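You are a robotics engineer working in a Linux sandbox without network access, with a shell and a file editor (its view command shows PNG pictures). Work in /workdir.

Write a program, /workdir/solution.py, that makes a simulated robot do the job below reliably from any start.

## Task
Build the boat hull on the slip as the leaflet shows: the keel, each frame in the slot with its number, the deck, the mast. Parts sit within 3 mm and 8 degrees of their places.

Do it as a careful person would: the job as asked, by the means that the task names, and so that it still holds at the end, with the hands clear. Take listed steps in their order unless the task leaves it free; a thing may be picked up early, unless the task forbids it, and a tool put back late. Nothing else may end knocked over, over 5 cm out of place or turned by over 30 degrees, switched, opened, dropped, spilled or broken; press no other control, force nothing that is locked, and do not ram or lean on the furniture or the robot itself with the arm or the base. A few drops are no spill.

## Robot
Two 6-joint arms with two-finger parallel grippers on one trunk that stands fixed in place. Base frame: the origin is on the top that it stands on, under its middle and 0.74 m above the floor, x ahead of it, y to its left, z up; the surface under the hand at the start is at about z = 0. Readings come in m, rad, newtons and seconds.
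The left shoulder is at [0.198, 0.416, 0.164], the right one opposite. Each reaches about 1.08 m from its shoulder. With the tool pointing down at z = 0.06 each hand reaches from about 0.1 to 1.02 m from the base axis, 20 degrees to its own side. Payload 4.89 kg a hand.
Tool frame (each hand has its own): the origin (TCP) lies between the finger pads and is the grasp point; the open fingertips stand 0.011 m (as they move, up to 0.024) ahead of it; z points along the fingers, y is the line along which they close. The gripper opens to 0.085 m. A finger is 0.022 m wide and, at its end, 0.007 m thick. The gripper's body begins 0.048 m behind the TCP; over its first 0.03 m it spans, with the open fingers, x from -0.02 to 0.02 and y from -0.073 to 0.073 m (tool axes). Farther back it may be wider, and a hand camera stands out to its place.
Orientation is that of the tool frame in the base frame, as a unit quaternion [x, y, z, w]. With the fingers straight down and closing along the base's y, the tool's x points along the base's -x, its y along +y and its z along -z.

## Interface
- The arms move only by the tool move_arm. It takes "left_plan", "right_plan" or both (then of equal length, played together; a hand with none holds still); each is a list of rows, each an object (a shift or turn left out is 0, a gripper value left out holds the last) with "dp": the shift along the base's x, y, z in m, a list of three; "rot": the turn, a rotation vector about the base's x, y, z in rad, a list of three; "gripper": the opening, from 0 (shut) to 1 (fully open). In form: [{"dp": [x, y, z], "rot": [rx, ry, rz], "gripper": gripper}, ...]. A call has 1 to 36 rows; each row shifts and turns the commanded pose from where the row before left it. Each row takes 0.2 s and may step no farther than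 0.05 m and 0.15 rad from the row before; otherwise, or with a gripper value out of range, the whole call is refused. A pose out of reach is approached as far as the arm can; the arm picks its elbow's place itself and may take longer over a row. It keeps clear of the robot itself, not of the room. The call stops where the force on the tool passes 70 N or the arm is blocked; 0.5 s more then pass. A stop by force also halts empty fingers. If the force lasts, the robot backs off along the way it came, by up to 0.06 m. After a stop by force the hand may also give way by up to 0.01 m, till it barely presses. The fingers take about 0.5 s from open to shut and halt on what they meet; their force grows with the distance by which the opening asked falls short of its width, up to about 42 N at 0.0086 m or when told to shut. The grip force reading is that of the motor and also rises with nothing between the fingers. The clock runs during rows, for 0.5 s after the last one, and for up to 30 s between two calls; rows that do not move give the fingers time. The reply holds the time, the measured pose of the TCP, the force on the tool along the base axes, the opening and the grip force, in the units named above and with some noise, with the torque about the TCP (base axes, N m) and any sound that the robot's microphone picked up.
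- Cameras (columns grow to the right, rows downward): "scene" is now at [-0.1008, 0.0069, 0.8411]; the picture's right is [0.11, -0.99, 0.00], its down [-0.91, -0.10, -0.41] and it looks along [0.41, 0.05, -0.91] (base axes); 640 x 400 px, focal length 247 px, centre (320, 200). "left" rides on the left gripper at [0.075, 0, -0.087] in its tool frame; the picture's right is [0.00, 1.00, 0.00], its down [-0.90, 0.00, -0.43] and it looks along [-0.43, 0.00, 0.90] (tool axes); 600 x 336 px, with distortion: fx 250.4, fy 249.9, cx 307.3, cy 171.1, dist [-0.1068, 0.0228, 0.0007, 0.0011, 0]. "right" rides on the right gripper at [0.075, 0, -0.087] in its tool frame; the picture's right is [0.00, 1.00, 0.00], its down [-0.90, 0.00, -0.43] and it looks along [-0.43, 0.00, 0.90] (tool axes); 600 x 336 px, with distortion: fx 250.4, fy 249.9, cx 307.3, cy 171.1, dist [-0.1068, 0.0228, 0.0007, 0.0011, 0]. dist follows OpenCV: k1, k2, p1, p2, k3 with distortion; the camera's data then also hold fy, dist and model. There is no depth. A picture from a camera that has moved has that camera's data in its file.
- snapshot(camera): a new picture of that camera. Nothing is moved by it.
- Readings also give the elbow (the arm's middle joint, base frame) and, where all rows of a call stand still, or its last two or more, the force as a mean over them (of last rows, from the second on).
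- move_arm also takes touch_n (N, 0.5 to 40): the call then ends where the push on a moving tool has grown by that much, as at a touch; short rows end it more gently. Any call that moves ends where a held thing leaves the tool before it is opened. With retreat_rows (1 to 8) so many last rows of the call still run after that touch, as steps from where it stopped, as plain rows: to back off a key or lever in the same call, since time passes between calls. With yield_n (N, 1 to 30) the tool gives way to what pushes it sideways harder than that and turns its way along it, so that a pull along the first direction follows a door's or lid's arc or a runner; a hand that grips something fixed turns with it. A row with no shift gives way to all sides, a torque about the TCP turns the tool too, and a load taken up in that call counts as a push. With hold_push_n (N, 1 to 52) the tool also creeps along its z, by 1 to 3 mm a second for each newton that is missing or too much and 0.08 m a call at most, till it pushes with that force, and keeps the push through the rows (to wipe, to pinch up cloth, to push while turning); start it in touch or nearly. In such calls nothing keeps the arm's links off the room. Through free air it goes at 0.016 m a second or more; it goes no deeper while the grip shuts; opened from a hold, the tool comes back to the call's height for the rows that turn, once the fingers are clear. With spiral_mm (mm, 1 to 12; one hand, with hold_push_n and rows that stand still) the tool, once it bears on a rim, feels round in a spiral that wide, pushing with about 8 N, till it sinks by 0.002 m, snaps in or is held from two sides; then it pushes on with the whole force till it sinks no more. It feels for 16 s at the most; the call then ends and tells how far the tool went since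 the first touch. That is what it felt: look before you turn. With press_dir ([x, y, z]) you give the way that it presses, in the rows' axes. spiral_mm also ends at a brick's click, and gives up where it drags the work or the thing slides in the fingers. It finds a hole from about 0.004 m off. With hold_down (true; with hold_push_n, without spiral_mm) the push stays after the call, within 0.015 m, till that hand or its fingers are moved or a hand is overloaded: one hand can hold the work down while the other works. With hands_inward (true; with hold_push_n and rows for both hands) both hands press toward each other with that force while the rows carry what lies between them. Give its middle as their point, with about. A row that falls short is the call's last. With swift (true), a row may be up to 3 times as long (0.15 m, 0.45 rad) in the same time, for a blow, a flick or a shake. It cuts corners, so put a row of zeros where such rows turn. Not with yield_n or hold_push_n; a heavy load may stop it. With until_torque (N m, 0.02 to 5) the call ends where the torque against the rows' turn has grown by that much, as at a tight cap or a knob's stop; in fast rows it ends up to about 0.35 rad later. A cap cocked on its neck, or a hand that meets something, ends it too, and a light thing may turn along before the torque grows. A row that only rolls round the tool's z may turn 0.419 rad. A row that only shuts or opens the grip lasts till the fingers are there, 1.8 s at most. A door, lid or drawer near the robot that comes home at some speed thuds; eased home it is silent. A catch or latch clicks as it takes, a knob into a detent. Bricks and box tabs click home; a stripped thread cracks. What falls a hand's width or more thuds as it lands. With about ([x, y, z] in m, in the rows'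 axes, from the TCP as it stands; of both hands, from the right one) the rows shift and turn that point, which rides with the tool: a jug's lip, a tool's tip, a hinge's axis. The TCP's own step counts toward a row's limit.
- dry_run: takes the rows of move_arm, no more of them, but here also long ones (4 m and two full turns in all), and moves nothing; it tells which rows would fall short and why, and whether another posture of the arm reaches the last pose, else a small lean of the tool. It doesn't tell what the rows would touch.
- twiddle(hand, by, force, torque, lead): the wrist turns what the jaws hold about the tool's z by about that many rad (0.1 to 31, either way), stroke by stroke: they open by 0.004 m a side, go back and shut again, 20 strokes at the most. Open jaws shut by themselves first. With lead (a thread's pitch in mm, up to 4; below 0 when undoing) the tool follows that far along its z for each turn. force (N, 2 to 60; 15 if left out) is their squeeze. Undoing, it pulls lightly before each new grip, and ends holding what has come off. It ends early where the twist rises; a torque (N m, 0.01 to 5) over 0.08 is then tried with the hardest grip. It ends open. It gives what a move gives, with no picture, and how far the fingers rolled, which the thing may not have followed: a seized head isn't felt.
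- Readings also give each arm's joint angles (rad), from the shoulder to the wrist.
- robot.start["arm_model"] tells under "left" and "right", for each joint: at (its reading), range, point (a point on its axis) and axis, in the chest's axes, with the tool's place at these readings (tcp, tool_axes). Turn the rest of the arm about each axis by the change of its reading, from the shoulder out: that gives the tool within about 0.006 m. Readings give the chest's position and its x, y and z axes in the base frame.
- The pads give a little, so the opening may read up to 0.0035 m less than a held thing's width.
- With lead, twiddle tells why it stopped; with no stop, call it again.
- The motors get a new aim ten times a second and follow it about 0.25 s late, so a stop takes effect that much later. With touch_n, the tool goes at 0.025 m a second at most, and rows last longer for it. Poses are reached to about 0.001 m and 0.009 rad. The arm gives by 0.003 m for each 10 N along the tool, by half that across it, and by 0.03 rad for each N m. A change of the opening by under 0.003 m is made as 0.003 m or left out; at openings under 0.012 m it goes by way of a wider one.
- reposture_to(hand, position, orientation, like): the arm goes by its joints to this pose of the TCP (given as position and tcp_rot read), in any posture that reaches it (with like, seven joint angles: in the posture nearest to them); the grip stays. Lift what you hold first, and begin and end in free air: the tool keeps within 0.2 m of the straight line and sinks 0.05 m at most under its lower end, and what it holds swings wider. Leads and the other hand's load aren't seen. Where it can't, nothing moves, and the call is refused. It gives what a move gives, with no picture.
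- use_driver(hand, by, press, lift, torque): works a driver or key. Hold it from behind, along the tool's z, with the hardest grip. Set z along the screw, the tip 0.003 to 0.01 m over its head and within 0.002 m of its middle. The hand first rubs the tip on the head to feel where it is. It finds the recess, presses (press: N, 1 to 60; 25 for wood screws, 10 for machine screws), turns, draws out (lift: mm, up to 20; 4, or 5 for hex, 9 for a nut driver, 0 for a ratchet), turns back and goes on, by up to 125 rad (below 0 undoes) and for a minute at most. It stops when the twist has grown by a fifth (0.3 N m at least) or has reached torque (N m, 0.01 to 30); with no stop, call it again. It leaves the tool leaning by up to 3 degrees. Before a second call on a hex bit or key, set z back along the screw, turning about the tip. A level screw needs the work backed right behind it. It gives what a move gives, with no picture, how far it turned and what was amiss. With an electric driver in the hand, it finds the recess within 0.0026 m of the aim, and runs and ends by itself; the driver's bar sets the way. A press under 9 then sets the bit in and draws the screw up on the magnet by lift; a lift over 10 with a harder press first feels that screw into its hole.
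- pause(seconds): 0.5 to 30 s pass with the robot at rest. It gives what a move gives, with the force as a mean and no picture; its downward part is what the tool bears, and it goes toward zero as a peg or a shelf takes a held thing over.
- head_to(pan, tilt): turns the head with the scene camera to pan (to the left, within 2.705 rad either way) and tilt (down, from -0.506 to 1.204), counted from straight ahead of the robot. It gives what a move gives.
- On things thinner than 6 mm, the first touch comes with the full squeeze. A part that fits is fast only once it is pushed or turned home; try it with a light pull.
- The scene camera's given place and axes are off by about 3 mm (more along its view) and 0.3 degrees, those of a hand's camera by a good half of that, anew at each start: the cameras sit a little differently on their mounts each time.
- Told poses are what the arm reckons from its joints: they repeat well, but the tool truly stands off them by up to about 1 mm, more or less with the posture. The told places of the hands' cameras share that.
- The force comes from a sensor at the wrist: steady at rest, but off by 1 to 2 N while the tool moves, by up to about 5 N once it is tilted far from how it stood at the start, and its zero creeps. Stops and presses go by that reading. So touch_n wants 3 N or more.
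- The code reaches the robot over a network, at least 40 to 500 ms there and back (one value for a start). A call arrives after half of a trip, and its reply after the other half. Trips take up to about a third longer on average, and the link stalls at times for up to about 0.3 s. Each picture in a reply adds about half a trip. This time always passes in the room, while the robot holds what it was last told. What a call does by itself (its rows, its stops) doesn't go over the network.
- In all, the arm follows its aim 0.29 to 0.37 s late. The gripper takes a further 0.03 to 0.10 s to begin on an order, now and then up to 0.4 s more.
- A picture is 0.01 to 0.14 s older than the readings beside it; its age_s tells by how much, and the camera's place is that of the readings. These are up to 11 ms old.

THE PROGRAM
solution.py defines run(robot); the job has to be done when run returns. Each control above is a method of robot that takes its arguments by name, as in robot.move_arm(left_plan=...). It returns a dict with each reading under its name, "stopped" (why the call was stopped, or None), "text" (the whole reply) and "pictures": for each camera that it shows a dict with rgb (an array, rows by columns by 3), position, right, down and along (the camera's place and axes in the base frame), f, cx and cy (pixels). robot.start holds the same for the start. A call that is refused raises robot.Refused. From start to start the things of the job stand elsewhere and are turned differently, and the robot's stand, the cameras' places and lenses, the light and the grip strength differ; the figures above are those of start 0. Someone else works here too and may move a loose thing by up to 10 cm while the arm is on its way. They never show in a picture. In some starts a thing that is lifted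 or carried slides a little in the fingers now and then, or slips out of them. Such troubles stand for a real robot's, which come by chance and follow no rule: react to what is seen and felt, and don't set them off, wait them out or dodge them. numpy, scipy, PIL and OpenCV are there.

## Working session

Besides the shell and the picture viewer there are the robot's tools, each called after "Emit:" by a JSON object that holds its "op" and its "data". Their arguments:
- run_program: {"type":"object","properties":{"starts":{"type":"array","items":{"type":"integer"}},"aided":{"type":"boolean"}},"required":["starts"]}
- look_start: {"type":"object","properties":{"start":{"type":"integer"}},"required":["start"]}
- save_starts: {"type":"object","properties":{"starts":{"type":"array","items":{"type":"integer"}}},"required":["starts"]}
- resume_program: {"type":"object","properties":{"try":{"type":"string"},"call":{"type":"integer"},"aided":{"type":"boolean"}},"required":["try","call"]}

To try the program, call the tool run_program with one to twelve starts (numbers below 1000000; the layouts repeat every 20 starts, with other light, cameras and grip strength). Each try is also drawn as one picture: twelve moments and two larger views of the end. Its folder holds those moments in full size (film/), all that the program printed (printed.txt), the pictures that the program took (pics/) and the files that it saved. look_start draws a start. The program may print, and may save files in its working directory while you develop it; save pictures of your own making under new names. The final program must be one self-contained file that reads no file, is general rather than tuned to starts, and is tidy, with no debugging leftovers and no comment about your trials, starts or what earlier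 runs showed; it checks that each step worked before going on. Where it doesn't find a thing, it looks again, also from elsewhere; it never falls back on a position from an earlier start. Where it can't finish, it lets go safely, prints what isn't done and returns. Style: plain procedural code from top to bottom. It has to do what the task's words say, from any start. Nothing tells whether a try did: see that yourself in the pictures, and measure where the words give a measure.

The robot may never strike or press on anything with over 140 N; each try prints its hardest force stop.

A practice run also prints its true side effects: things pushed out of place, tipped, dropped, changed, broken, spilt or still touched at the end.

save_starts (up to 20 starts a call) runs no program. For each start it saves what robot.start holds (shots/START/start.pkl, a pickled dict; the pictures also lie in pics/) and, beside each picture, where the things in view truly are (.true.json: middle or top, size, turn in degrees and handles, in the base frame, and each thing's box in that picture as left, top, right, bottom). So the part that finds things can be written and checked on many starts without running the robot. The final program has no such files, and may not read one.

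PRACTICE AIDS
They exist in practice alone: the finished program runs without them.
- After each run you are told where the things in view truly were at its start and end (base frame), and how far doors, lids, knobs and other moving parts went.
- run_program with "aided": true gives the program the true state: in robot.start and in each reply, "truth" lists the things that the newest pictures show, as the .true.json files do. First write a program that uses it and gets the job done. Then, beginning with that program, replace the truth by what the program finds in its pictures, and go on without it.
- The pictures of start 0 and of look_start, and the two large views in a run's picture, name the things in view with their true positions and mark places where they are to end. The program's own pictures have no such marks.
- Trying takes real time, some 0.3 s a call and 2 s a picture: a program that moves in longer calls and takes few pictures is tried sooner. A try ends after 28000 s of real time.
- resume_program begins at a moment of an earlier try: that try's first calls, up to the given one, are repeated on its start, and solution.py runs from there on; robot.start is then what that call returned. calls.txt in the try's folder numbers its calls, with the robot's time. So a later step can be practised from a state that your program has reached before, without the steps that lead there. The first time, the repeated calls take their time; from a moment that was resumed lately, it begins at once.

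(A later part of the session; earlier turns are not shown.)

```bash
cd /workdir; cat src/e_job.py
```

```text
# ---------------------------------------------------------------- looking

BASES = ("slip", "rack", "board")
RIDES = {}  # the base that a part stands on
LOST = {}  # where a part was last known to be, when it is no longer there
GOOD = 0.55  # a model that fits worse than this is not where the thing is
ON_BENCH = spread_of((4, 4, 0.3), (0.15, 0.15, 1.5))
IN_PLACE = spread_of((1.5, 1.5, 0.4), (0.2, 0.2, 0.5))
IN_HAND = spread_of((4, 0.7, 6), (1.2, 3.5, 1))
ANYHOW = spread_of(4, 3)


def look(robot, hand):
    picture = robot.snapshot(camera=hand)["pictures"][hand]
    return develop(picture, hand, {name: (arm["tool"], arm["gap"]) for name, arm in ARM.items()})


def middle_of(name, world):
    return world[name] @ pose(*SHAPE[name]["middle"])


def look_at(robot, hand, focus, earlier=(), axis=None, elevation=0.95, distance=0.25):
    """Takes the empty hand where it sees the focus, from another side than in the earlier views, and looks.

    It looks about along the axis, if one is given. Returns a list with the view, or an empty one.
    """
    others, options = obstacles(hand), []
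    for azimuth, steeper, farther in itertools.product(np.arange(18) * 20 * DEG, (0, 0.25, 0.5), (0, 0.05, 0.11)):
        rise = elevation + steeper
        ray = np.array([np.cos(azimuth) * np.cos(rise), np.sin(azimuth) * np.cos(rise), np.sin(rise)])
        tool = pose(yaw=azimuth + np.pi, pitch=rise - 1.27) @ DOWN
        tool[:3, 3] = focus + (distance + farther) * ray - tool[:3, :3] @ CAMERA[:3, 3]
        cost = strain(hand, tool) + 2 * steeper + 8 * farther + 0.02 * effort(ARM[hand]["tool"], tool)
        cost += sum(12 * max(ray @ unit(view["told"][:3, 3] - focus) - 0.7, 0) for view in earlier)
        if axis is not None:
            cost += 3 * abs(abs(unit(ray[:2]) @ unit(axis[:2])) - 0.93)
        if cost < np.inf:
            sight = focus + np.outer(np.linspace(0.04, distance, 16), ray)
            options.append((cost + 0.3 * (others["tree"].query(sight)[0] < 0.012).sum(), tool))
    clear = (tool for _, tool in sorted(options, key=lambda option: option[0])
             if clearance(hand, tool, FULL_GAP, others) > 0.018)
    for tool in itertools.islice(clear, 8):
        if travel(robot, hand, tool, FULL_GAP):
            return [look(robot, hand)]
    return []


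def look_over_bench(robot, again=0):
    """Pictures of the whole bench by both hands; when it is done again, from somewhat other places."""
    views = []
    for hand in HANDS + HANDS[:1]:
        park(robot, hand)
    for hand in HANDS:
        for x, y, z, pitch in ((0.4, 0.12, 0.33, 0.44), (0.4, 0.22, 0.35, -0.25), (0.4, 0.36, 0.33, 0.3)):
            tool = pose(x + 0.03 * (again % 2), SIDE[hand] * (y + 0.05 * (again % 3)), z, -0.3 * SIDE[hand] * (again % 3),
                        pitch)
            if travel(robot, hand, tool @ DOWN, FULL_GAP):
                views.append(look(robot, hand))
    return views


def measure_room(views):
    """Finds how far the free bench goes to both sides, and to the leaflet and the wall at its back."""
    xs, ys = np.arange(0.2, 0.9, 0.01), np.arange(-0.9, 0.9, 0.01)
    grid = np.stack(np.meshgrid(xs, ys, [0.0], indexing="ij"), -1)[:, :, 0]
    free, other = np.zeros(grid.shape[:2], bool), np.zeros(grid.shape[:2], bool)
    for view in views:
        at = pixels(view, apply(inv(eye(view)), grid))
        bench = read(cv2.blur(evidence(view, WHERE)[..., 1], (3, 3)), at) * (read(draw(view, WHERE)["face"], at, FINE) == 0)
        free |= bench > 0.7
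        other |= bench < -0.7
    blocked = cv2.morphologyEx((other & ~free).astype(np.uint8), cv2.MORPH_OPEN, np.ones((3, 3), np.uint8)) > 0
    walled = blocked[xs < 0.45].mean(0) > 0.6
    ROOM["sides"] = (ys[walled & (ys < -0.4)].max(initial=-0.9) + 0.015, ys[walled & (ys > 0.4)].min(initial=0.9) - 0.015)
    inside = (ys > ROOM["sides"][0]) & (ys < ROOM["sides"][1])
    far = np.where(blocked & (xs > 0.4)[:, None], xs[:, None], xs[-1]).min(0)[inside] - 0.01
    far = np.minimum(far, np.percentile(far, 75))
    ROOM["y"], ROOM["far"] = ys[inside], np.minimum(far, np.minimum(np.roll(far, 1), np.roll(far, -1)))
    log("room", np.round(ROOM["sides"], 2), np.round(ROOM["far"][::6], 2).tolist())


def with_riders(base):
    return [base] + [name for name in PARTS if RIDES.get(name) == base]


def best_fitting(views, names, places, candidates, spread, sweeps=(6,)):
    """Of the candidate poses of the first of names, the one that fits best, as (quality, world)."""
    best = (0, WHERE)
    for candidate in candidates:
        world = {**WHERE, **{name: candidate @ place for name, place in zip(names, places)}}
        world, quality = fit(views, world, [(names, middle_of(names[0], world), spread)], sweeps)
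        log("   candidate", names[0], np.round(middle_of(names[0], world)[:3, 3], 3), np.round(quality[names[0]], 2), off(names[0], world))
        best = max(best, (quality[names[0]][0], world), key=lambda pair: pair[0])
    return best


def find_base(views, base):
    """Finds the slip, the rack or the board, with the parts that stand on it: where it was, or else anywhere."""
    names = with_riders(base)
    if base in WHERE:
        places = [inv(WHERE[base]) @ WHERE[name] for name in names]
        quality, world = best_fitting(views, names, places, [WHERE[base]], ON_BENCH)
    else:
        stations = {name: pose(0, RACK_PITCH * MM * (i - 2), 8 * MM) for i, name in enumerate(FRAMES)}
        places, quality = [np.eye(4)] + [{**ON_BOARD, **stations}[name] for name in names[1:]], 0
    if quality < GOOD + 0.1:
        rest = {name: place for name, place in WHERE.items() if name not in names}
        found = search(names, places, views, rest, ((0.05, -0.65), (0.62, 0.65)), standing=0)
        quality, world = best_fitting(views, names, places, found + [WHERE[name] for name in WHERE if name == base], ON_BENCH)
    if quality > GOOD:
        WHERE.update(world)
    return quality > GOOD


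def find_part(views, name, near=None, reach=0.35):
    """Finds a part that may lie anyhow: near a point, or else anywhere on the bench."""
    guesses = [WHERE.pop(name)] if name in WHERE else []
    zone = ((0.03, -0.7), (0.68, 0.7)) if near is None else (near[:2] - reach, np.minimum(near[:2] + reach, (0.68, 1)))
    found = search([name], [np.eye(4)], views, WHERE, zone)
    quality, world = best_fitting(views, [name], [np.eye(4)], guesses + found, ANYHOW)
    if quality > GOOD:
        WHERE.update(world)
    return quality > GOOD


def sort_frames(views):
    """Tells the frames in the rack apart by their widths."""
    stations = [WHERE.pop(name) for name in FRAMES]
    merit = np.array([[fit(views, {**WHERE, name: station}, [([name], station, spread_of((1.5, 0.5, 0.2), 0.3))],
                           sweeps=())[1][name][0] for station in stations] for name in FRAMES])
    log("frames\n", np.round(merit, 2))
    WHERE.update({FRAMES[frame]: stations[station] for frame, station in zip(*linear_sum_assignment(-merit))})


def take_stock(robot):
    """Finds everything on the bench, and how the cameras truly sit on the hands."""
    RIDES.update({"keel": "board", "mast": "board", **dict.fromkeys(FRAMES, "rack")})
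    views = []
    for again in range(3):
        views += look_over_bench(robot, again)
        if all([find_base(views, base) for base in BASES]):
            break
    else:
        return False
    find_part(views, "deck")
    measure_room(views)
    rack_views = []
    for hand in HANDS:
        own = min(BASES[1:], key=lambda base: -SIDE[hand] * WHERE[base][1, 3])
        for base in ("slip", own):
            close = []
            for _ in range(2):
                close += look_at(robot, hand, middle_of(base, WHERE)[:3, 3], close, elevation=0.9, distance=0.27,
                                 axis=WHERE[base][:3, 1] if base == "rack" else None)
            views += close
            rack_views += close if base == "rack" else []
        park(robot, hand)
    world, _ = fit(views, WHERE, [([base], WHERE[base], ON_BENCH) for base in BASES], (5,), calibrate=True)
    WHERE.update({name: world[base] @ inv(WHERE[base]) @ WHERE[name] for base in BASES for name in with_riders(base)})
    log("mount", {hand: np.round(untwist(MOUNT[hand]) * 1000, 1).tolist() for hand in HANDS})
    sort_frames(rack_views or views)
    if not find_part(views, "deck"):
        LOST["deck"] = None
    log("stock", [(name, off(name, WHERE)) for name in WHERE])
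    return True


def look_again(robot, again):
    """Checks where everything is, and searches for what is no longer there."""
    views = look_over_bench(robot, again)
    for base in BASES:
        find_base(views, base)
    for name in [name for name in PARTS if name in WHERE]:
        _, quality = fit(views, WHERE, [([name], middle_of(name, WHERE), IN_PLACE)], sweeps=())
        log("   check", name, np.round(quality[name], 2))
        if quality[name][0] < GOOD - 0.1 and quality[name][1] > 150:
            forget(name)
    for name, near in list(LOST.items()):
        if find_part(views, name, near) or near is not None and find_part(views, name):
            look_closely(robot, name)


def forget(name):
    LOST[name] = middle_of(name, WHERE)[:3, 3]
    RIDES.pop(name, None)
    del WHERE[name]


def look_closely(robot, name):
    """Settles how a part lies, from near by and from several sides."""
    focus, views = middle_of(name, WHERE)[:3, 3], []
    hand = "left" if focus[1] > 0 else "right"
    park(robot, OTHER[hand])
    for _ in range(3):
        views += look_at(robot, hand, focus, views, elevation=0.85, distance=0.2 if name in FRAMES else 0.26)
    if views and find_part(views, name, focus, reach=0.08 if name in FRAMES else 0.18):
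        LOST.pop(name, None)
        RIDES.pop(name, None)
    else:
        LOST[name] = focus


def hull_bodies(name):
    """What already stands on the slip, as bodies to fit, with the one that takes this part on its own."""
    groups = (["slip"], ["keel"] + list(FRAMES), ["deck"])
    groups = [[member for member in group if member in with_riders("slip") and member != name] for group in groups]
    return [(group, WHERE[group[0]], IN_PLACE) for group in groups if group]


def measure_held(robot, hand, with_hull=True):
    """Measures by both cameras how the hand holds its part, and where the hull is. Returns whether they fit."""
    arm, views = ARM[hand], [look(robot, each) for each in HANDS]
    name = arm["part"]
    for doubt, sweeps in ((1, (14, 6)), (3, (30, 14, 6))):
        hull = [(names, pivot, doubt * spread) for names, pivot, spread in hull_bodies(name)] if with_hull else []
        world, quality = fit(views, known_world(), [([name], arm["tool"], doubt * IN_HAND)] + hull, sweeps)
        log("   held", {key: np.round(value, 2).tolist() for key, value in quality.items()}, off(name, world, with_hull))
        if all(quality[each][0] > GOOD for each in [name] + [SEAT[name][0]] * with_hull):
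            arm["hold"] = inv(arm["tool"]) @ world.pop(name)
            WHERE.update(world)
            return True
    return False


def seat_error(name, world):
    """The shift and the turn by which the part's middle is off its seat, in the axes of the seat."""
    middle = pose(*SHAPE[name]["middle"])
    errors = [untwist(inv(seat_of(name, world) @ middle) @ world[name] @ turn @ middle) for turn in likenesses(name)]
    error = min(errors, key=lambda each: np.linalg.norm(each[3:]))
    return error * (1, 1, 1, 1, 1, name != "mast")


def seated(name, world):
    error = seat_error(name, world)
    log("   seat error", name, np.round(error[:3] / MM, 1), np.round(error[3:] / DEG, 1))
    return np.abs(error[:3]).max() < 2.2 * MM and np.linalg.norm(error[3:]) < (4 if name in FRAMES else 2) * DEG


# ---------------------------------------------------------------- handling a part

def close_in(robot, hand, tool, grip):
    """Goes on from the backed-off pose to the grip and shuts the fingers. Returns whether they hold the part."""
    arm, start = ARM[hand], ARM[hand]["tool"]
    follow(robot, hand, [start, backed(tool)], speed=0.5)
    slide(robot, hand, tool[:3, 3] - arm["tool"][:3, 3], touch_n=10)
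    short = np.linalg.norm(tool[:3, 3] - arm["tool"][:3, 3])
    if short < 3 * MM:
        set_gap(robot, hand, 0)
        log("   shut on", arm["gap"], "for", grip["width"])
        if arm["gap"] > 2 * MM and -4 * MM < arm["gap"] - grip["width"] < 4 * MM:
            return True
        set_gap(robot, hand, grip["gap"])
    log("   missed, short", round(short, 4))
    slide(robot, hand, start[:3, 3] - arm["tool"][:3, 3])
    return False


def lift(robot, hand):
    """Raises the part straight up till it is clear of what was round it."""
    tool, others, load = ARM[hand]["tool"], obstacles(hand), load_of(hand)
    heights = np.arange(0.02, 0.13, 0.01)
    clear = (up for up in heights if clearance(hand, shifted(tool, up * UP), ARM[hand]["gap"], others, load) > 0.014)
    return slide(robot, hand, next(clear, heights[-1]) * UP, speed=0.4)


def pick_up(robot, name):
    """Takes the part from where it is, after a last look from right over it. Returns whether that went well."""
    options = ways_to_take(name)
    skip = min(FAILED.get(name, 0), len(options) // 2)
    for hand, grip in options[skip:skip + 10]:
        tool = WHERE[name] @ grip["tool"]
        log("take", name, hand, "cost", round(grip["cost"], 2), np.round(tool[:3, 3], 3), np.round(tool[:3, 2], 2))
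        park(robot, OTHER[hand])
        if not (travel(robot, hand, backed(tool), grip["gap"]) and in_reach(robot, hand, [ARM[hand]["tool"], tool])):
            continue
        base = RIDES.get(name)
        bodies = [([name], middle_of(name, WHERE), spread_of((1.5, 1.5, 0.7), 0.8))]
        bodies += [([each for each in with_riders(base) if each != name], WHERE[base], IN_PLACE)] if base else []
        world, quality = fit([look(robot, hand)], WHERE, bodies, sweeps=(8,))
        log("   before grip", {key: np.round(value, 2).tolist() for key, value in quality.items()}, off(name, world))
        if quality[name][0] < GOOD:
            return False
        WHERE.update(world)
        if not close_in(robot, hand, WHERE[name] @ grip["tool"], grip):
            break
        ARM[hand].update(part=name, hold=inv(grip["tool"]))
        RIDES.pop(name, None)
        del WHERE[name]
        return lift(robot, hand)
    FAILED[name] = FAILED.get(name, 0) + 1
    return False


def let_go(robot, hand):
    """Opens the fingers a little and draws the hand back along them."""
    arm = ARM[hand]
    WHERE[arm["part"]] = arm["tool"] @ arm["hold"]
    arm["part"] = None
    set_gap(robot, hand, arm["gap"] + RELEASE)
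    slide(robot, hand, -BACK_OFF * arm["tool"][:3, 2])


def meetings(giver, hold, grip):
    """Poses of the part at which both hands can hold it, with the two tools making a V, the easiest first."""
    taker = OTHER[giver]
    one, other = hold[2, :3], grip["tool"][:3, 2]
    down, across = unit(one + other), unit(other - one) * SIDE[giver]
    upright = rigid(np.array([np.cross(across, -down), across, -down]), (0, 0, 0)) @ pose(*-grip["tool"][:3, 3])
    options = []
    for x, y, z, yaw, pitch, roll in itertools.product((0.34, 0.42), (0, 0.15, -0.15), (0.2, 0.27), (0, 0.5, -0.5, 1, -1),
                                                       (0, 0.4, -0.4), (0, 0.3, -0.3)):
        place = pose(x, y, z, yaw, pitch, roll) @ upright
        cost = strain(giver, place @ inv(hold))
        if cost < np.inf:
            cost += max(strain(taker, place @ grip["tool"]), strain(taker, backed(place @ grip["tool"])))
            options += [(cost + 4 * z + 0.2 * (abs(yaw) + abs(pitch) + abs(roll)), place)] if cost < np.inf else []
    return [place for _, place in sorted(options, key=lambda option: option[0])]


def hand_over(robot, giver):
    """Passes the part to the other hand, in a grip that can seat it. Returns whether it did."""
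    taker, arm = OTHER[giver], ARM[giver]
    name, others = arm["part"], obstacles(giver, other_hand=False)
    park(robot, taker)
    for _, grip in second_grips(taker, name, arm["hold"], arm["gap"] + RELEASE, others)[:8]:
        clear = (place for place in meetings(giver, arm["hold"], grip)
                 if clearance(giver, place @ inv(arm["hold"]), arm["gap"], others, load_of(giver)) > 0.025
                 and clearance(taker, backed(place @ grip["tool"]), grip["gap"], others) > 0.02)
        for place in itertools.islice(clear, 2):
            log("hand over", name, "cost", round(grip["cost"], 2), np.round(place[:3, 3], 3))
            if travel(robot, giver, place @ inv(arm["hold"])) and arm["part"]:
                tool = arm["tool"] @ arm["hold"] @ grip["tool"]
                if (travel(robot, taker, backed(tool), grip["gap"], margin=0.008)
                        and in_reach(robot, taker, [ARM[taker]["tool"], tool]) and measure_held(robot, giver, False)
                        and close_in(robot, taker, arm["tool"] @ arm["hold"] @ grip["tool"], grip)):
                    let_go(robot, giver)
                    del WHERE[name]
                    ARM[taker].update(part=name, hold=inv(grip["tool"]))
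                    return park(robot, giver)
            if not arm["part"]:
                return False
            park(robot, taker)
    return False


def put_down(robot, hand):
    """Lays the part on a free spot of the bench, or failing that on what is under it, and lets go."""
    arm, others, load = ARM[hand], obstacles(hand), load_of(hand)
    drop = apply(arm["tool"], np.vstack([load, box_corners(hand_boxes(arm["gap"])) * MM]))[:, 2].min()
    spots = [shifted(arm["tool"], (x, y, 0.04 - drop)) for x in np.arange(-0.2, 0.21, 0.04) for y in np.arange(-0.4, 0.41, 0.04)]
    free = (spot for spot in sorted(spots, key=lambda spot: effort(arm["tool"], spot))
            if strain(hand, spot) < 0.5 and clearance(hand, shifted(spot, -0.02 * UP), arm["gap"], others, load) > 0.018)
    any(travel(robot, hand, spot) or not arm["part"] for spot in itertools.islice(free, 3))
    name = arm["part"]
    if name:
        slide(robot, hand, -arm["tool"][2, 3] * UP, touch_n=5)
    if arm["part"]:
        let_go(robot, hand)
        forget(name)


def line_up(robot, hand, turn, height):
    """Brings the part straight over its seat, measuring after each move. Returns whether it is there."""
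    arm = ARM[hand]
    name = arm["part"]
    for step in range(6):
        wanted = shifted(seat_of(name, WHERE) @ turn, height * UP)
        error = untwist(inv(wanted) @ arm["tool"] @ arm["hold"])
        if name == "mast":
            wanted, error[5] = wanted @ pose(yaw=error[5]), 0
        log("   line up", np.round(error[:3] / MM, 1), np.round(error[3:] / DEG, 2))
        level = np.linalg.norm(error[3:]) < (1 if name == "mast" or name in FRAMES else 0.5) * DEG
        if level and np.linalg.norm(error[:2]) < 0.5 * MM + 0.1 * MM * step and abs(error[2]) < 2 * MM:
            return True
        goal = wanted @ inv(arm["hold"])
        if level:
            goal = shifted(arm["tool"], wanted[:3, 3] - (arm["tool"] @ arm["hold"])[:3, 3])
        if not (follow(robot, hand, [arm["tool"], goal], speed=0.4) and measure_held(robot, hand)):
            return False
    return np.linalg.norm(error[:2]) < 1.5 * MM


def put_in(robot, hand):
    """Carries the part over its seat, and lowers it in while the other hand watches. Returns whether it sits."""
    arm, watcher = ARM[hand], OTHER[hand]
    name = arm["part"]
    park(robot, watcher)
    for _, turn in ways_to_seat(hand, name, arm["hold"], arm["gap"], obstacles(hand, other_hand=False))[:4]:
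        tool = seat_of(name, WHERE) @ turn @ inv(arm["hold"])
        if travel(robot, hand, shifted(tool, (ENTRY[name] + HOVER) * UP)) and in_reach(robot, hand, [arm["tool"], tool]):
            break
        if not arm["part"]:
            return False
    else:
        return False
    focus, views = apply(seat_of(name, WHERE), (0, 0, ENTRY[name] + 0.02)), []
    for attempt in range(5):
        if attempt % 2 == 0:
            views += look_at(robot, watcher, focus, views, arm["tool"][:3, 1], 0.6, 0.25 if name in FRAMES else 0.28)
        if measure_held(robot, hand) and line_up(robot, hand, turn, ENTRY[name] + 5 * MM):
            slide(robot, hand, -(ENTRY[name] + 7.5 * MM) * UP, touch_n=8 + 3 * attempt)
            if arm["part"] and measure_held(robot, hand) and seated(name, known_world()):
                let_go(robot, hand)
                return check_seated(robot, name)
        if not arm["part"]:
            return False
        height = (arm["tool"] @ arm["hold"])[2, 3] - seat_of(name, WHERE)[2, 3]
        slide(robot, hand, max(ENTRY[name] + 0.012 - height, 0.003) * UP, speed=0.4)
        if not arm["part"]:
            return False
    return False


def check_seated(robot, name):
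    """Looks with both hands, from where they are, at the part that was just let go."""
    bodies = [([name], middle_of(name, WHERE), spread_of(1.5, 1))] + hull_bodies(name)
    world, quality = fit([look(robot, hand) for hand in HANDS], WHERE, bodies, sweeps=(8,))
    log("   let go", {key: np.round(value, 2).tolist() for key, value in quality.items()}, off(name, world, True))
    if quality[name][0] < GOOD:
        forget(name)
        return False
    WHERE.update(world)
    if seated(name, WHERE):
        RIDES[name] = "slip"
    return name in RIDES


# ---------------------------------------------------------------- the job

FAILED = {}  # how often a grip on each part has failed


def build_in(robot, name):
    """Gets one part into its seat, from wherever it is or falls to. Returns whether it sits there."""
    for attempt in range(12):
        hand = next((hand for hand in HANDS if ARM[hand]["part"]), None)
        log("==", name, "attempt", attempt, "hand", hand, "lost", list(LOST))
        if hand:
            if put_in(robot, hand):
                return True
            if ARM[hand]["part"] and not hand_over(robot, hand) and ARM[hand]["part"]:
                put_down(robot, hand)
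        elif name in LOST:
            look_again(robot, attempt)
        elif seated(name, WHERE):
            RIDES[name] = "slip"
            return True
        elif not pick_up(robot, name) and name in WHERE:
            LOST[name] = middle_of(name, WHERE)[:3, 3]
    return False


def run(robot):
    note(robot.start)
    if not take_stock(robot):
        print("Not done: the slip, the rack and the board were not all found. Nothing was touched.")
        return
    for name in PARTS:
        if not build_in(robot, name):
            break
    for hand in HANDS:
        if ARM[hand]["part"]:
            put_down(robot, hand)
    for hand in HANDS:
        park(robot, hand)
    missing = [name for name in PARTS if RIDES.get(name) != "slip"]
    print("Not done: %s." % ", ".join(missing) if missing else "The hull is built.")
```

```bash
cd /workdir; sed -n 250,460p runs/009_start8/log.txt | grep -v " dry " | cut -c1-200 | head -130
```

```text
 438.4 #366 p123 no way left [0.45 0.25 0.38] start room 0.025 goal room 0.030
 442.5 #367 p123 STOP stopped in row 2 (right hand): the force on the tool changed by as much as was asked; the commanded pose now l [[0.4, -0.6, 1.0]]
 445.5 #369 p123 == deck attempt 4 hand None lost ['deck']
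 445.5 #373 p123 no way left [0.4  0.36 0.33] start room 0.025 goal room 0.030
 445.5 #377 p123 no way left [0.45 0.25 0.38] start room 0.025 goal room 0.030
 470.7 #399 p129    candidate slip [0.329 0.079 0.025] [7.900e-01 1.499e+03] off(-0.9 3.8 0.1 tilt 1/0)
 470.7 #399 p129    candidate rack [0.36  0.374 0.018] [9.600e-01 1.799e+03] off(-1.0 1.7 1.7 tilt 0/0)
 470.7 #399 p129    candidate board [ 0.339 -0.236  0.017] [4.80e-01 1.45e+03] off(-9.2 6.9 0.3 tilt 0/0)
 470.7 #399 p129    candidate board [ 0.348 -0.242  0.017] [9.400e-01 1.412e+03] off(-0.1 1.0 0.2 tilt 0/0)
 470.7 #399 p129    candidate board [ 0.331 -0.225  0.017] [2.000e-01 1.469e+03] off(-17.4 17.9 -0.1 tilt 0/0)
 470.7 #399 p129    candidate board [ 0.338 -0.235  0.017] [4.500e-01 1.481e+03] off(-9.7 8.1 0.1 tilt 0/0)
 470.7 #399 p129    check keel [5.00e-01 6.63e+02]
 470.7 #399 p129    check frame 1 [  0.37 224.  ]
 470.7 #399 p129    check frame 2 [2.30e-01 3.94e+02]
 470.7 #399 p129    check frame 3 [3.00e-01 4.33e+02]
 470.7 #399 p129    check frame 4 [3.00e-01 3.83e+02]
 470.7 #399 p129    check frame 5 [  0.22 207.  ]
 470.7 #399 p129    check mast [  0.52 101.  ]
 470.7 #399 p129    candidate deck [0.334 0.074 0.103] [8.800e-01 1.421e+03] off(-0.6 0.9 1.8 tilt 0/0)
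 470.7 #399 p129    candidate deck [0.317 0.086 0.105] [5.600e-01 1.478e+03] off(-17.6 12.6 4.1 tilt 6/0)
 470.7 #399 p129    candidate deck [0.319 0.084 0.104] [5.900e-01 1.468e+03] off(-15.7 11.2 3.3 tilt 1/0)
 470.7 #399 p129    candidate deck [0.332 0.069 0.103] [5.300e-01 1.477e+03] off(-3.4 -3.7 2.2 tilt 10/0)
 470.7 #399 p129    candidate deck [0.304 0.096 0.103] [7.100e-01 1.492e+03] off(-30.5 22.8 2.0 tilt 1/0)
 470.7 #399 p129    candidate deck [0.336 0.075 0.104] [8.200e-01 1.405e+03] off(0.7 1.8 2.9 tilt 2/0)
 499.5 #410 p132    candidate deck [0.333 0.075 0.1  ] [9.000e-01 1.125e+03] off(-2.1 1.7 -0.8 tilt 0/0)
 499.5 #410 p132    candidate deck [0.333 0.075 0.1  ] [9.000e-01 1.125e+03] off(-2.0 1.7 -0.8 tilt 0/0)
 499.5 #410 p132    candidate deck [0.345 0.067 0.097] [6.300e-01 1.078e+03] off(9.9 -6.3 -4.0 tilt 2/0)
 499.5 #410 p132    candidate deck [0.304 0.097 0.099] [6.700e-01 1.105e+03] off(-31.1 24.2 -1.6 tilt 1/0)
 499.5 #410 p132    candidate deck [0.333 0.075 0.1  ] [8.800e-01 1.128e+03] off(-2.3 2.4 -1.4 tilt 0/0)
 499.5 #410 p132    candidate deck [0.336 0.075 0.101] [7.800e-01 1.116e+03] off(0.8 1.6 -0.3 tilt 3/0)
 499.5 #410 p132    candidate deck [0.291 0.103 0.099] [5.700e-01 1.119e+03] off(-44.4 30.0 -1.9 tilt 4/0)
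 499.5 #410 p132    candidate frame 1 [ 0.55  -0.073  0.06 ] [  0.66 146.  ] off(152.1 -97.9 2.4 tilt 92/0)
 499.5 #410 p132    candidate frame 1 [ 0.55  -0.076  0.058] [  0.64 137.  ] off(152.1 -101.3 -0.3 tilt 77/0)
 499.5 #410 p132    candidate frame 1 [ 0.552 -0.044  0.061] [  0.67 124.  ] off(153.9 -69.0 2.6 tilt 107/0)
 499.5 #410 p132    candidate frame 1 [ 0.552 -0.069  0.059] [  0.64 146.  ] off(153.7 -94.1 0.7 tilt 100/0)
 499.5 #410 p132    candidate frame 1 [ 0.565 -0.055  0.035] [  0.67 152.  ] off(166.9 -79.5 -23.1 tilt 103/0)
 499.5 #410 p132    candidate frame 1 [ 0.555 -0.071  0.046] [  0.51 121.  ] off(157.3 -96.2 -11.9 tilt 36/0)
 525.1 #421 p135    candidate frame 1 [ 0.551 -0.046  0.06 ] [  0.63 311.  ] off(152.5 -70.9 2.4 tilt 103/0)
 525.1 #421 p135    candidate frame 1 [ 0.568 -0.068  0.04 ] [  0.44 276.  ] off(169.6 -93.0 -18.0 tilt 79/0)
 525.1 #421 p135    candidate frame 1 [ 0.576 -0.065  0.024] [  0.55 311.  ] off(177.7 -89.7 -33.6 tilt 84/0)
 525.1 #421 p135    candidate frame 1 [ 0.572 -0.077  0.028] [  0.52 305.  ] off(174.4 -102.3 -30.0 tilt 85/0)
 525.1 #421 p135    candidate frame 1 [ 0.568 -0.058  0.039] [  0.49 300.  ] off(170.4 -82.6 -19.4 tilt 79/0)
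 525.1 #421 p135    candidate frame 1 [ 0.566 -0.052  0.042] [  0.47 305.  ] off(167.6 -77.4 -15.8 tilt 75/0)
 525.1 #421 p135    candidate frame 1 [ 0.578 -0.054  0.023] [  0.55 301.  ] off(180.4 -79.0 -35.1 tilt 85/0)
 525.1 #421 p135    candidate frame 2 [0.553 0.07  0.066] [  0.66 166.  ] off(190.3 19.3 7.5 tilt 158/0)
 525.1 #421 p135    candidate frame 2 [0.555 0.072 0.064] [  0.67 164.  ] off(191.9 20.6 6.3 tilt 162/0)
 525.1 #421 p135    candidate frame 2 [0.552 0.068 0.048] [  0.57 171.  ] off(188.7 17.4 -9.5 tilt 21/0)
 525.1 #421 p135    candidate frame 2 [0.557 0.067 0.048] [  0.62 157.  ] off(193.5 16.2 -10.0 tilt 24/0)
 525.1 #421 p135    candidate frame 2 [0.56  0.077 0.049] [  0.7 161. ] off(196.7 26.5 -8.8 tilt 25/0)
 525.1 #421 p135    candidate frame 2 [0.549 0.066 0.055] [  0.64 148.  ] off(186.4 14.7 -3.1 tilt 87/0)
 548.2 #432 p138    candidate frame 2 [0.559 0.077 0.049] [  0.55 395.  ] off(195.5 25.6 -9.3 tilt 32/0)
 548.2 #432 p138    candidate frame 2 [0.553 0.073 0.051] [  0.4 380. ] off(190.5 22.0 -7.4 tilt 158/0)
 548.2 #432 p138    candidate frame 2 [0.552 0.08  0.055] [  0.52 380.  ] off(188.9 28.7 -3.0 tilt 40/0)
 548.2 #432 p138    candidate frame 2 [0.556 0.08  0.053] [  0.45 367.  ] off(193.2 28.9 -5.3 tilt 142/0)
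 548.2 #432 p138    candidate frame 2 [0.556 0.083 0.059] [  0.5 409. ] off(193.3 31.6 0.5 tilt 15/0)
 548.2 #432 p138    candidate frame 2 [0.554 0.073 0.055] [  0.47 399.  ] off(191.0 22.3 -3.3 tilt 19/0)
 548.2 #432 p138    candidate frame 2 [0.563 0.108 0.062] [  0.48 400.  ] off(199.7 56.8 3.5 tilt 22/0)
 548.2 #432 p138    candidate frame 3 [0.556 0.083 0.067] [  0.71 187.  ] off(228.5 5.8 9.0 tilt 164/0)
 548.2 #432 p138    candidate frame 3 [0.565 0.08  0.051] [  0.75 161.  ] off(237.7 2.6 -7.4 tilt 166/0)
 548.2 #432 p138    candidate frame 3 [0.562 0.091 0.062] [  0.71 166.  ] off(234.7 14.4 4.2 tilt 140/0)
 548.2 #432 p138    candidate frame 3 [0.554 0.095 0.074] [  0.73 184.  ] off(227.5 17.8 15.6 tilt 169/0)
 548.2 #432 p138    candidate frame 3 [0.568 0.085 0.053] [  0.65 147.  ] off(241.3 8.2 -4.6 tilt 150/0)
 548.2 #432 p138    candidate frame 3 [0.562 0.088 0.053] [  0.66 182.  ] off(234.6 11.3 -5.4 tilt 27/0)
 566.5 #441 p141    candidate frame 3 [0.563 0.08  0.054] [  0.5 468. ] off(235.7 2.9 -3.8 tilt 167/0)
 566.5 #441 p141    candidate frame 3 [0.564 0.104 0.058] [  0.49 456.  ] off(237.0 26.7 0.2 tilt 25/0)
 566.5 #441 p141    candidate frame 3 [0.558 0.095 0.062] [  0.51 463.  ] off(231.4 17.7 3.9 tilt 11/0)
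 566.5 #441 p141    candidate frame 3 [0.558 0.1   0.06 ] [5.00e-01 5.48e+02] off(230.7 23.3 2.2 tilt 33/0)
 566.5 #441 p141    candidate frame 3 [0.563 0.1   0.059] [  0.52 450.  ] off(236.3 22.6 0.8 tilt 154/0)
 566.5 #441 p141    candidate frame 3 [0.56  0.093 0.06 ] [  0.48 410.  ] off(233.4 16.4 2.1 tilt 144/0)
 566.5 #441 p141    candidate frame 3 [0.561 0.101 0.062] [  0.56 525.  ] off(233.8 24.3 4.4 tilt 159/0)
 566.5 #441 p141    candidate frame 4 [0.592 0.483 0.141] [  0.36 213.  ] off(299.9 379.5 83.2 tilt 131/0)
 566.5 #441 p141    candidate frame 4 [0.643 0.496 0.041] [  0.42 155.  ] off(351.3 393.3 -16.6 tilt 87/0)
 566.5 #441 p141    candidate frame 4 [0.602 0.486 0.136] [  0.35 236.  ] off(309.8 382.5 78.2 tilt 145/0)
 566.5 #441 p141    candidate frame 4 [0.59  0.479 0.143] [  0.31 277.  ] off(298.3 375.5 84.6 tilt 155/0)
 566.5 #441 p141    candidate frame 4 [0.598 0.479 0.15 ] [  0.31 252.  ] off(306.1 375.8 92.1 tilt 35/0)
 566.5 #441 p141    candidate frame 4 [0.6   0.479 0.155] [  0.31 239.  ] off(308.5 376.3 97.3 tilt 45/0)
 566.5 #441 p141    candidate frame 4 [0.638 0.611 0.033] [  0.48 229.  ] off(345.9 508.0 -24.6 tilt 12/0)
 566.5 #441 p141    candidate frame 4 [0.648 0.627 0.018] [  0.6 209. ] off(356.4 524.0 -40.2 tilt 64/0)
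 566.5 #441 p141    candidate frame 4 [0.647 0.624 0.022] [  0.6 191. ] off(354.8 521.3 -36.2 tilt 53/0)
 566.5 #441 p141    candidate frame 4 [0.635 0.611 0.032] [  0.47 234.  ] off(342.8 508.1 -26.5 tilt 3/0)
 566.5 #441 p141    candidate frame 4 [0.648 0.627 0.014] [  0.6 220. ] off(356.2 524.4 -44.1 tilt 75/0)
 566.5 #441 p141    candidate frame 4 [0.646 0.643 0.011] [  0.57 219.  ] off(354.1 540.0 -47.4 tilt 96/0)
 589.6 #450 p144    candidate frame 4 [0.647 0.623 0.016] [  0.43 368.  ] off(355.3 519.8 -41.6 tilt 63/0)
 589.6 #450 p144    candidate frame 4 [0.645 0.611 0.03 ] [3.40e-01 4.91e+02] off(353.1 508.3 -28.0 tilt 110/0)
 589.6 #450 p144    candidate frame 4 [0.636 0.612 0.042] [3.20e-01 4.72e+02] off(343.9 509.0 -16.1 tilt 134/0)
 589.6 #450 p144    candidate frame 4 [0.635 0.612 0.044] [3.30e-01 4.24e+02] off(343.0 509.1 -13.7 tilt 119/0)
 589.6 #450 p144    candidate frame 4 [0.644 0.609 0.034] [3.10e-01 4.51e+02] off(351.6 506.3 -23.6 tilt 128/0)
 589.6 #450 p144    candidate frame 4 [0.64  0.626 0.019] [3.20e-01 4.51e+02] off(347.6 523.4 -39.5 tilt 97/0)
 589.6 #450 p144    candidate frame 4 [0.639 0.627 0.016] [3.2e-01 4.5e+02] off(347.2 524.3 -41.7 tilt 102/0)
 589.6 #450 p144    candidate frame 5 [0.59  0.478 0.146] [  0.35 212.  ] off(333.6 348.6 88.5 tilt 104/0)
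 589.6 #450 p144    candidate frame 5 [0.586 0.478 0.145] [  0.31 237.  ] off(330.3 348.8 87.5 tilt 76/0)
 589.6 #450 p144    candidate frame 5 [0.597 0.479 0.148] [  0.32 233.  ] off(341.0 350.2 90.1 tilt 110/0)
 589.6 #450 p144    candidate frame 5 [0.599 0.478 0.144] [  0.35 195.  ] off(342.6 348.7 86.5 tilt 26/0)
 589.6 #450 p144    candidate frame 5 [0.601 0.482 0.14 ] [  0.36 186.  ] off(344.8 353.4 82.3 tilt 33/0)
 589.6 #450 p144    candidate frame 5 [0.593 0.479 0.147] [  0.33 217.  ] off(337.0 349.9 88.6 tilt 49/0)
 589.6 #450 p144    candidate frame 5 [0.64  0.635 0.018] [  0.53 212.  ] off(383.8 506.5 -40.3 tilt 97/0)
 589.6 #450 p144    candidate frame 5 [0.639 0.636 0.013] [  0.52 203.  ] off(382.9 507.4 -45.3 tilt 103/0)
 589.6 #450 p144    candidate frame 5 [0.642 0.635 0.015] [  0.51 176.  ] off(385.7 505.9 -42.6 tilt 69/0)
 589.6 #450 p144    candidate frame 5 [0.642 0.628 0.009] [  0.5 184. ] off(385.6 499.1 -49.5 tilt 83/0)
 589.6 #450 p144    candidate frame 5 [0.64  0.632 0.011] [  0.49 185.  ] off(384.1 503.2 -47.5 tilt 101/0)
 589.6 #450 p144    candidate frame 5 [0.635 0.634 0.021] [  0.55 221.  ] off(379.3 505.0 -36.8 tilt 108/0)
 609.0 #459 p147    candidate frame 5 [0.638 0.631 0.019] [  0.39 336.  ] off(381.9 502.4 -38.7 tilt 110/0)
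 609.0 #459 p147    candidate frame 5 [0.64  0.611 0.034] [  0.37 327.  ] off(384.4 482.1 -24.4 tilt 87/0)
 609.0 #459 p147    candidate frame 5 [0.65  0.611 0.024] [  0.34 322.  ] off(393.7 481.9 -33.8 tilt 77/0)
 609.0 #459 p147    candidate frame 5 [0.649 0.614 0.022] [  0.37 290.  ] off(393.1 484.6 -36.3 tilt 90/0)
 609.0 #459 p147    candidate frame 5 [0.643 0.627 0.005] [  0.42 317.  ] off(386.8 498.1 -53.4 tilt 98/0)
 609.0 #459 p147    candidate frame 5 [0.646 0.613 0.026] [  0.36 339.  ] off(390.1 483.8 -31.9 tilt 106/0)
 609.0 #459 p147    candidate frame 5 [0.653 0.619 0.006] [  0.38 327.  ] off(397.5 490.2 -52.4 tilt 88/0)
 609.0 #459 p147 == deck attempt 5 hand None lost ['frame 2', 'frame 4', 'frame 5']
 609.0 #459 p147    seat error deck [-1.4 -0.3 -1.4] [-0.4 -0.5  0.2]
 609.0 #459 p147 == mast attempt 0 hand None lost ['frame 2', 'frame 4', 'frame 5']
 609.0 #459 p147    seat error mast [ 153.4 -392.4  -36.7] [0.2 0.2 0. ]
 609.0 #459 p147 takes 236 options 60
 609.0 #459 p147 take mast right cost 0.0 [ 0.235 -0.34   0.167] [ 0.  0. -1.]
 617.6 #465 p148    before grip {'mast': [0.51, 60.0], 'board': [0.94, 296.0]} off(-4.4 1.9 -0.2 tilt 1/5)
 617.6 #465 p148 == mast attempt 1 hand None lost ['frame 2', 'frame 4', 'frame 5', 'mast']
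 635.6 #485 p154    candidate slip [0.33  0.077 0.026] [7.900e-01 1.501e+03] off(0.2 2.4 0.8 tilt 1/0)
 635.6 #485 p154    candidate rack [0.36  0.374 0.018] [9.600e-01 1.685e+03] off(-1.0 1.7 1.7 tilt 0/0)
 635.6 #485 p154    candidate board [ 0.348 -0.242  0.017] [9.400e-01 1.442e+03] off(0.1 1.0 0.2 tilt 0/0)
 635.6 #485 p154    check keel [  0.73 186.  ]
 635.6 #485 p154    check frame 1 [  0.57 183.  ]
 635.6 #485 p154    check frame 3 [  0.58 220.  ]
 635.6 #485 p154    check deck [8.900e-01 1.407e+03]
 635.6 #485 p154    check mast [ 0.63 96.  ]
 635.6 #485 p154    candidate frame 2 [ 0.551 -0.088  0.045] [ 0.57 96.  ] off(187.8 -139.2 -13.0 tilt 81/0)
 635.6 #485 p154    candidate frame 2 [ 0.553 -0.09   0.043] [ 0.63 93.  ] off(189.9 -140.9 -15.4 tilt 72/0)
 635.6 #485 p154    candidate frame 2 [0.631 0.399 0.154] [  0.27 136.  ] off(267.6 347.9 95.6 tilt 153/0)
 635.6 #485 p154    candidate frame 2 [ 0.546 -0.087  0.052] [  0.61 114.  ] off(182.8 -137.7 -6.5 tilt 92/0)
 635.6 #485 p154    candidate frame 2 [0.623 0.487 0.133] [  0.24 235.  ] off(259.7 435.6 74.8 tilt 103/0)
 635.6 #485 p154    candidate frame 2 [0.631 0.488 0.134] [  0.29 252.  ] off(267.8 437.1 75.8 tilt 148/0)
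```

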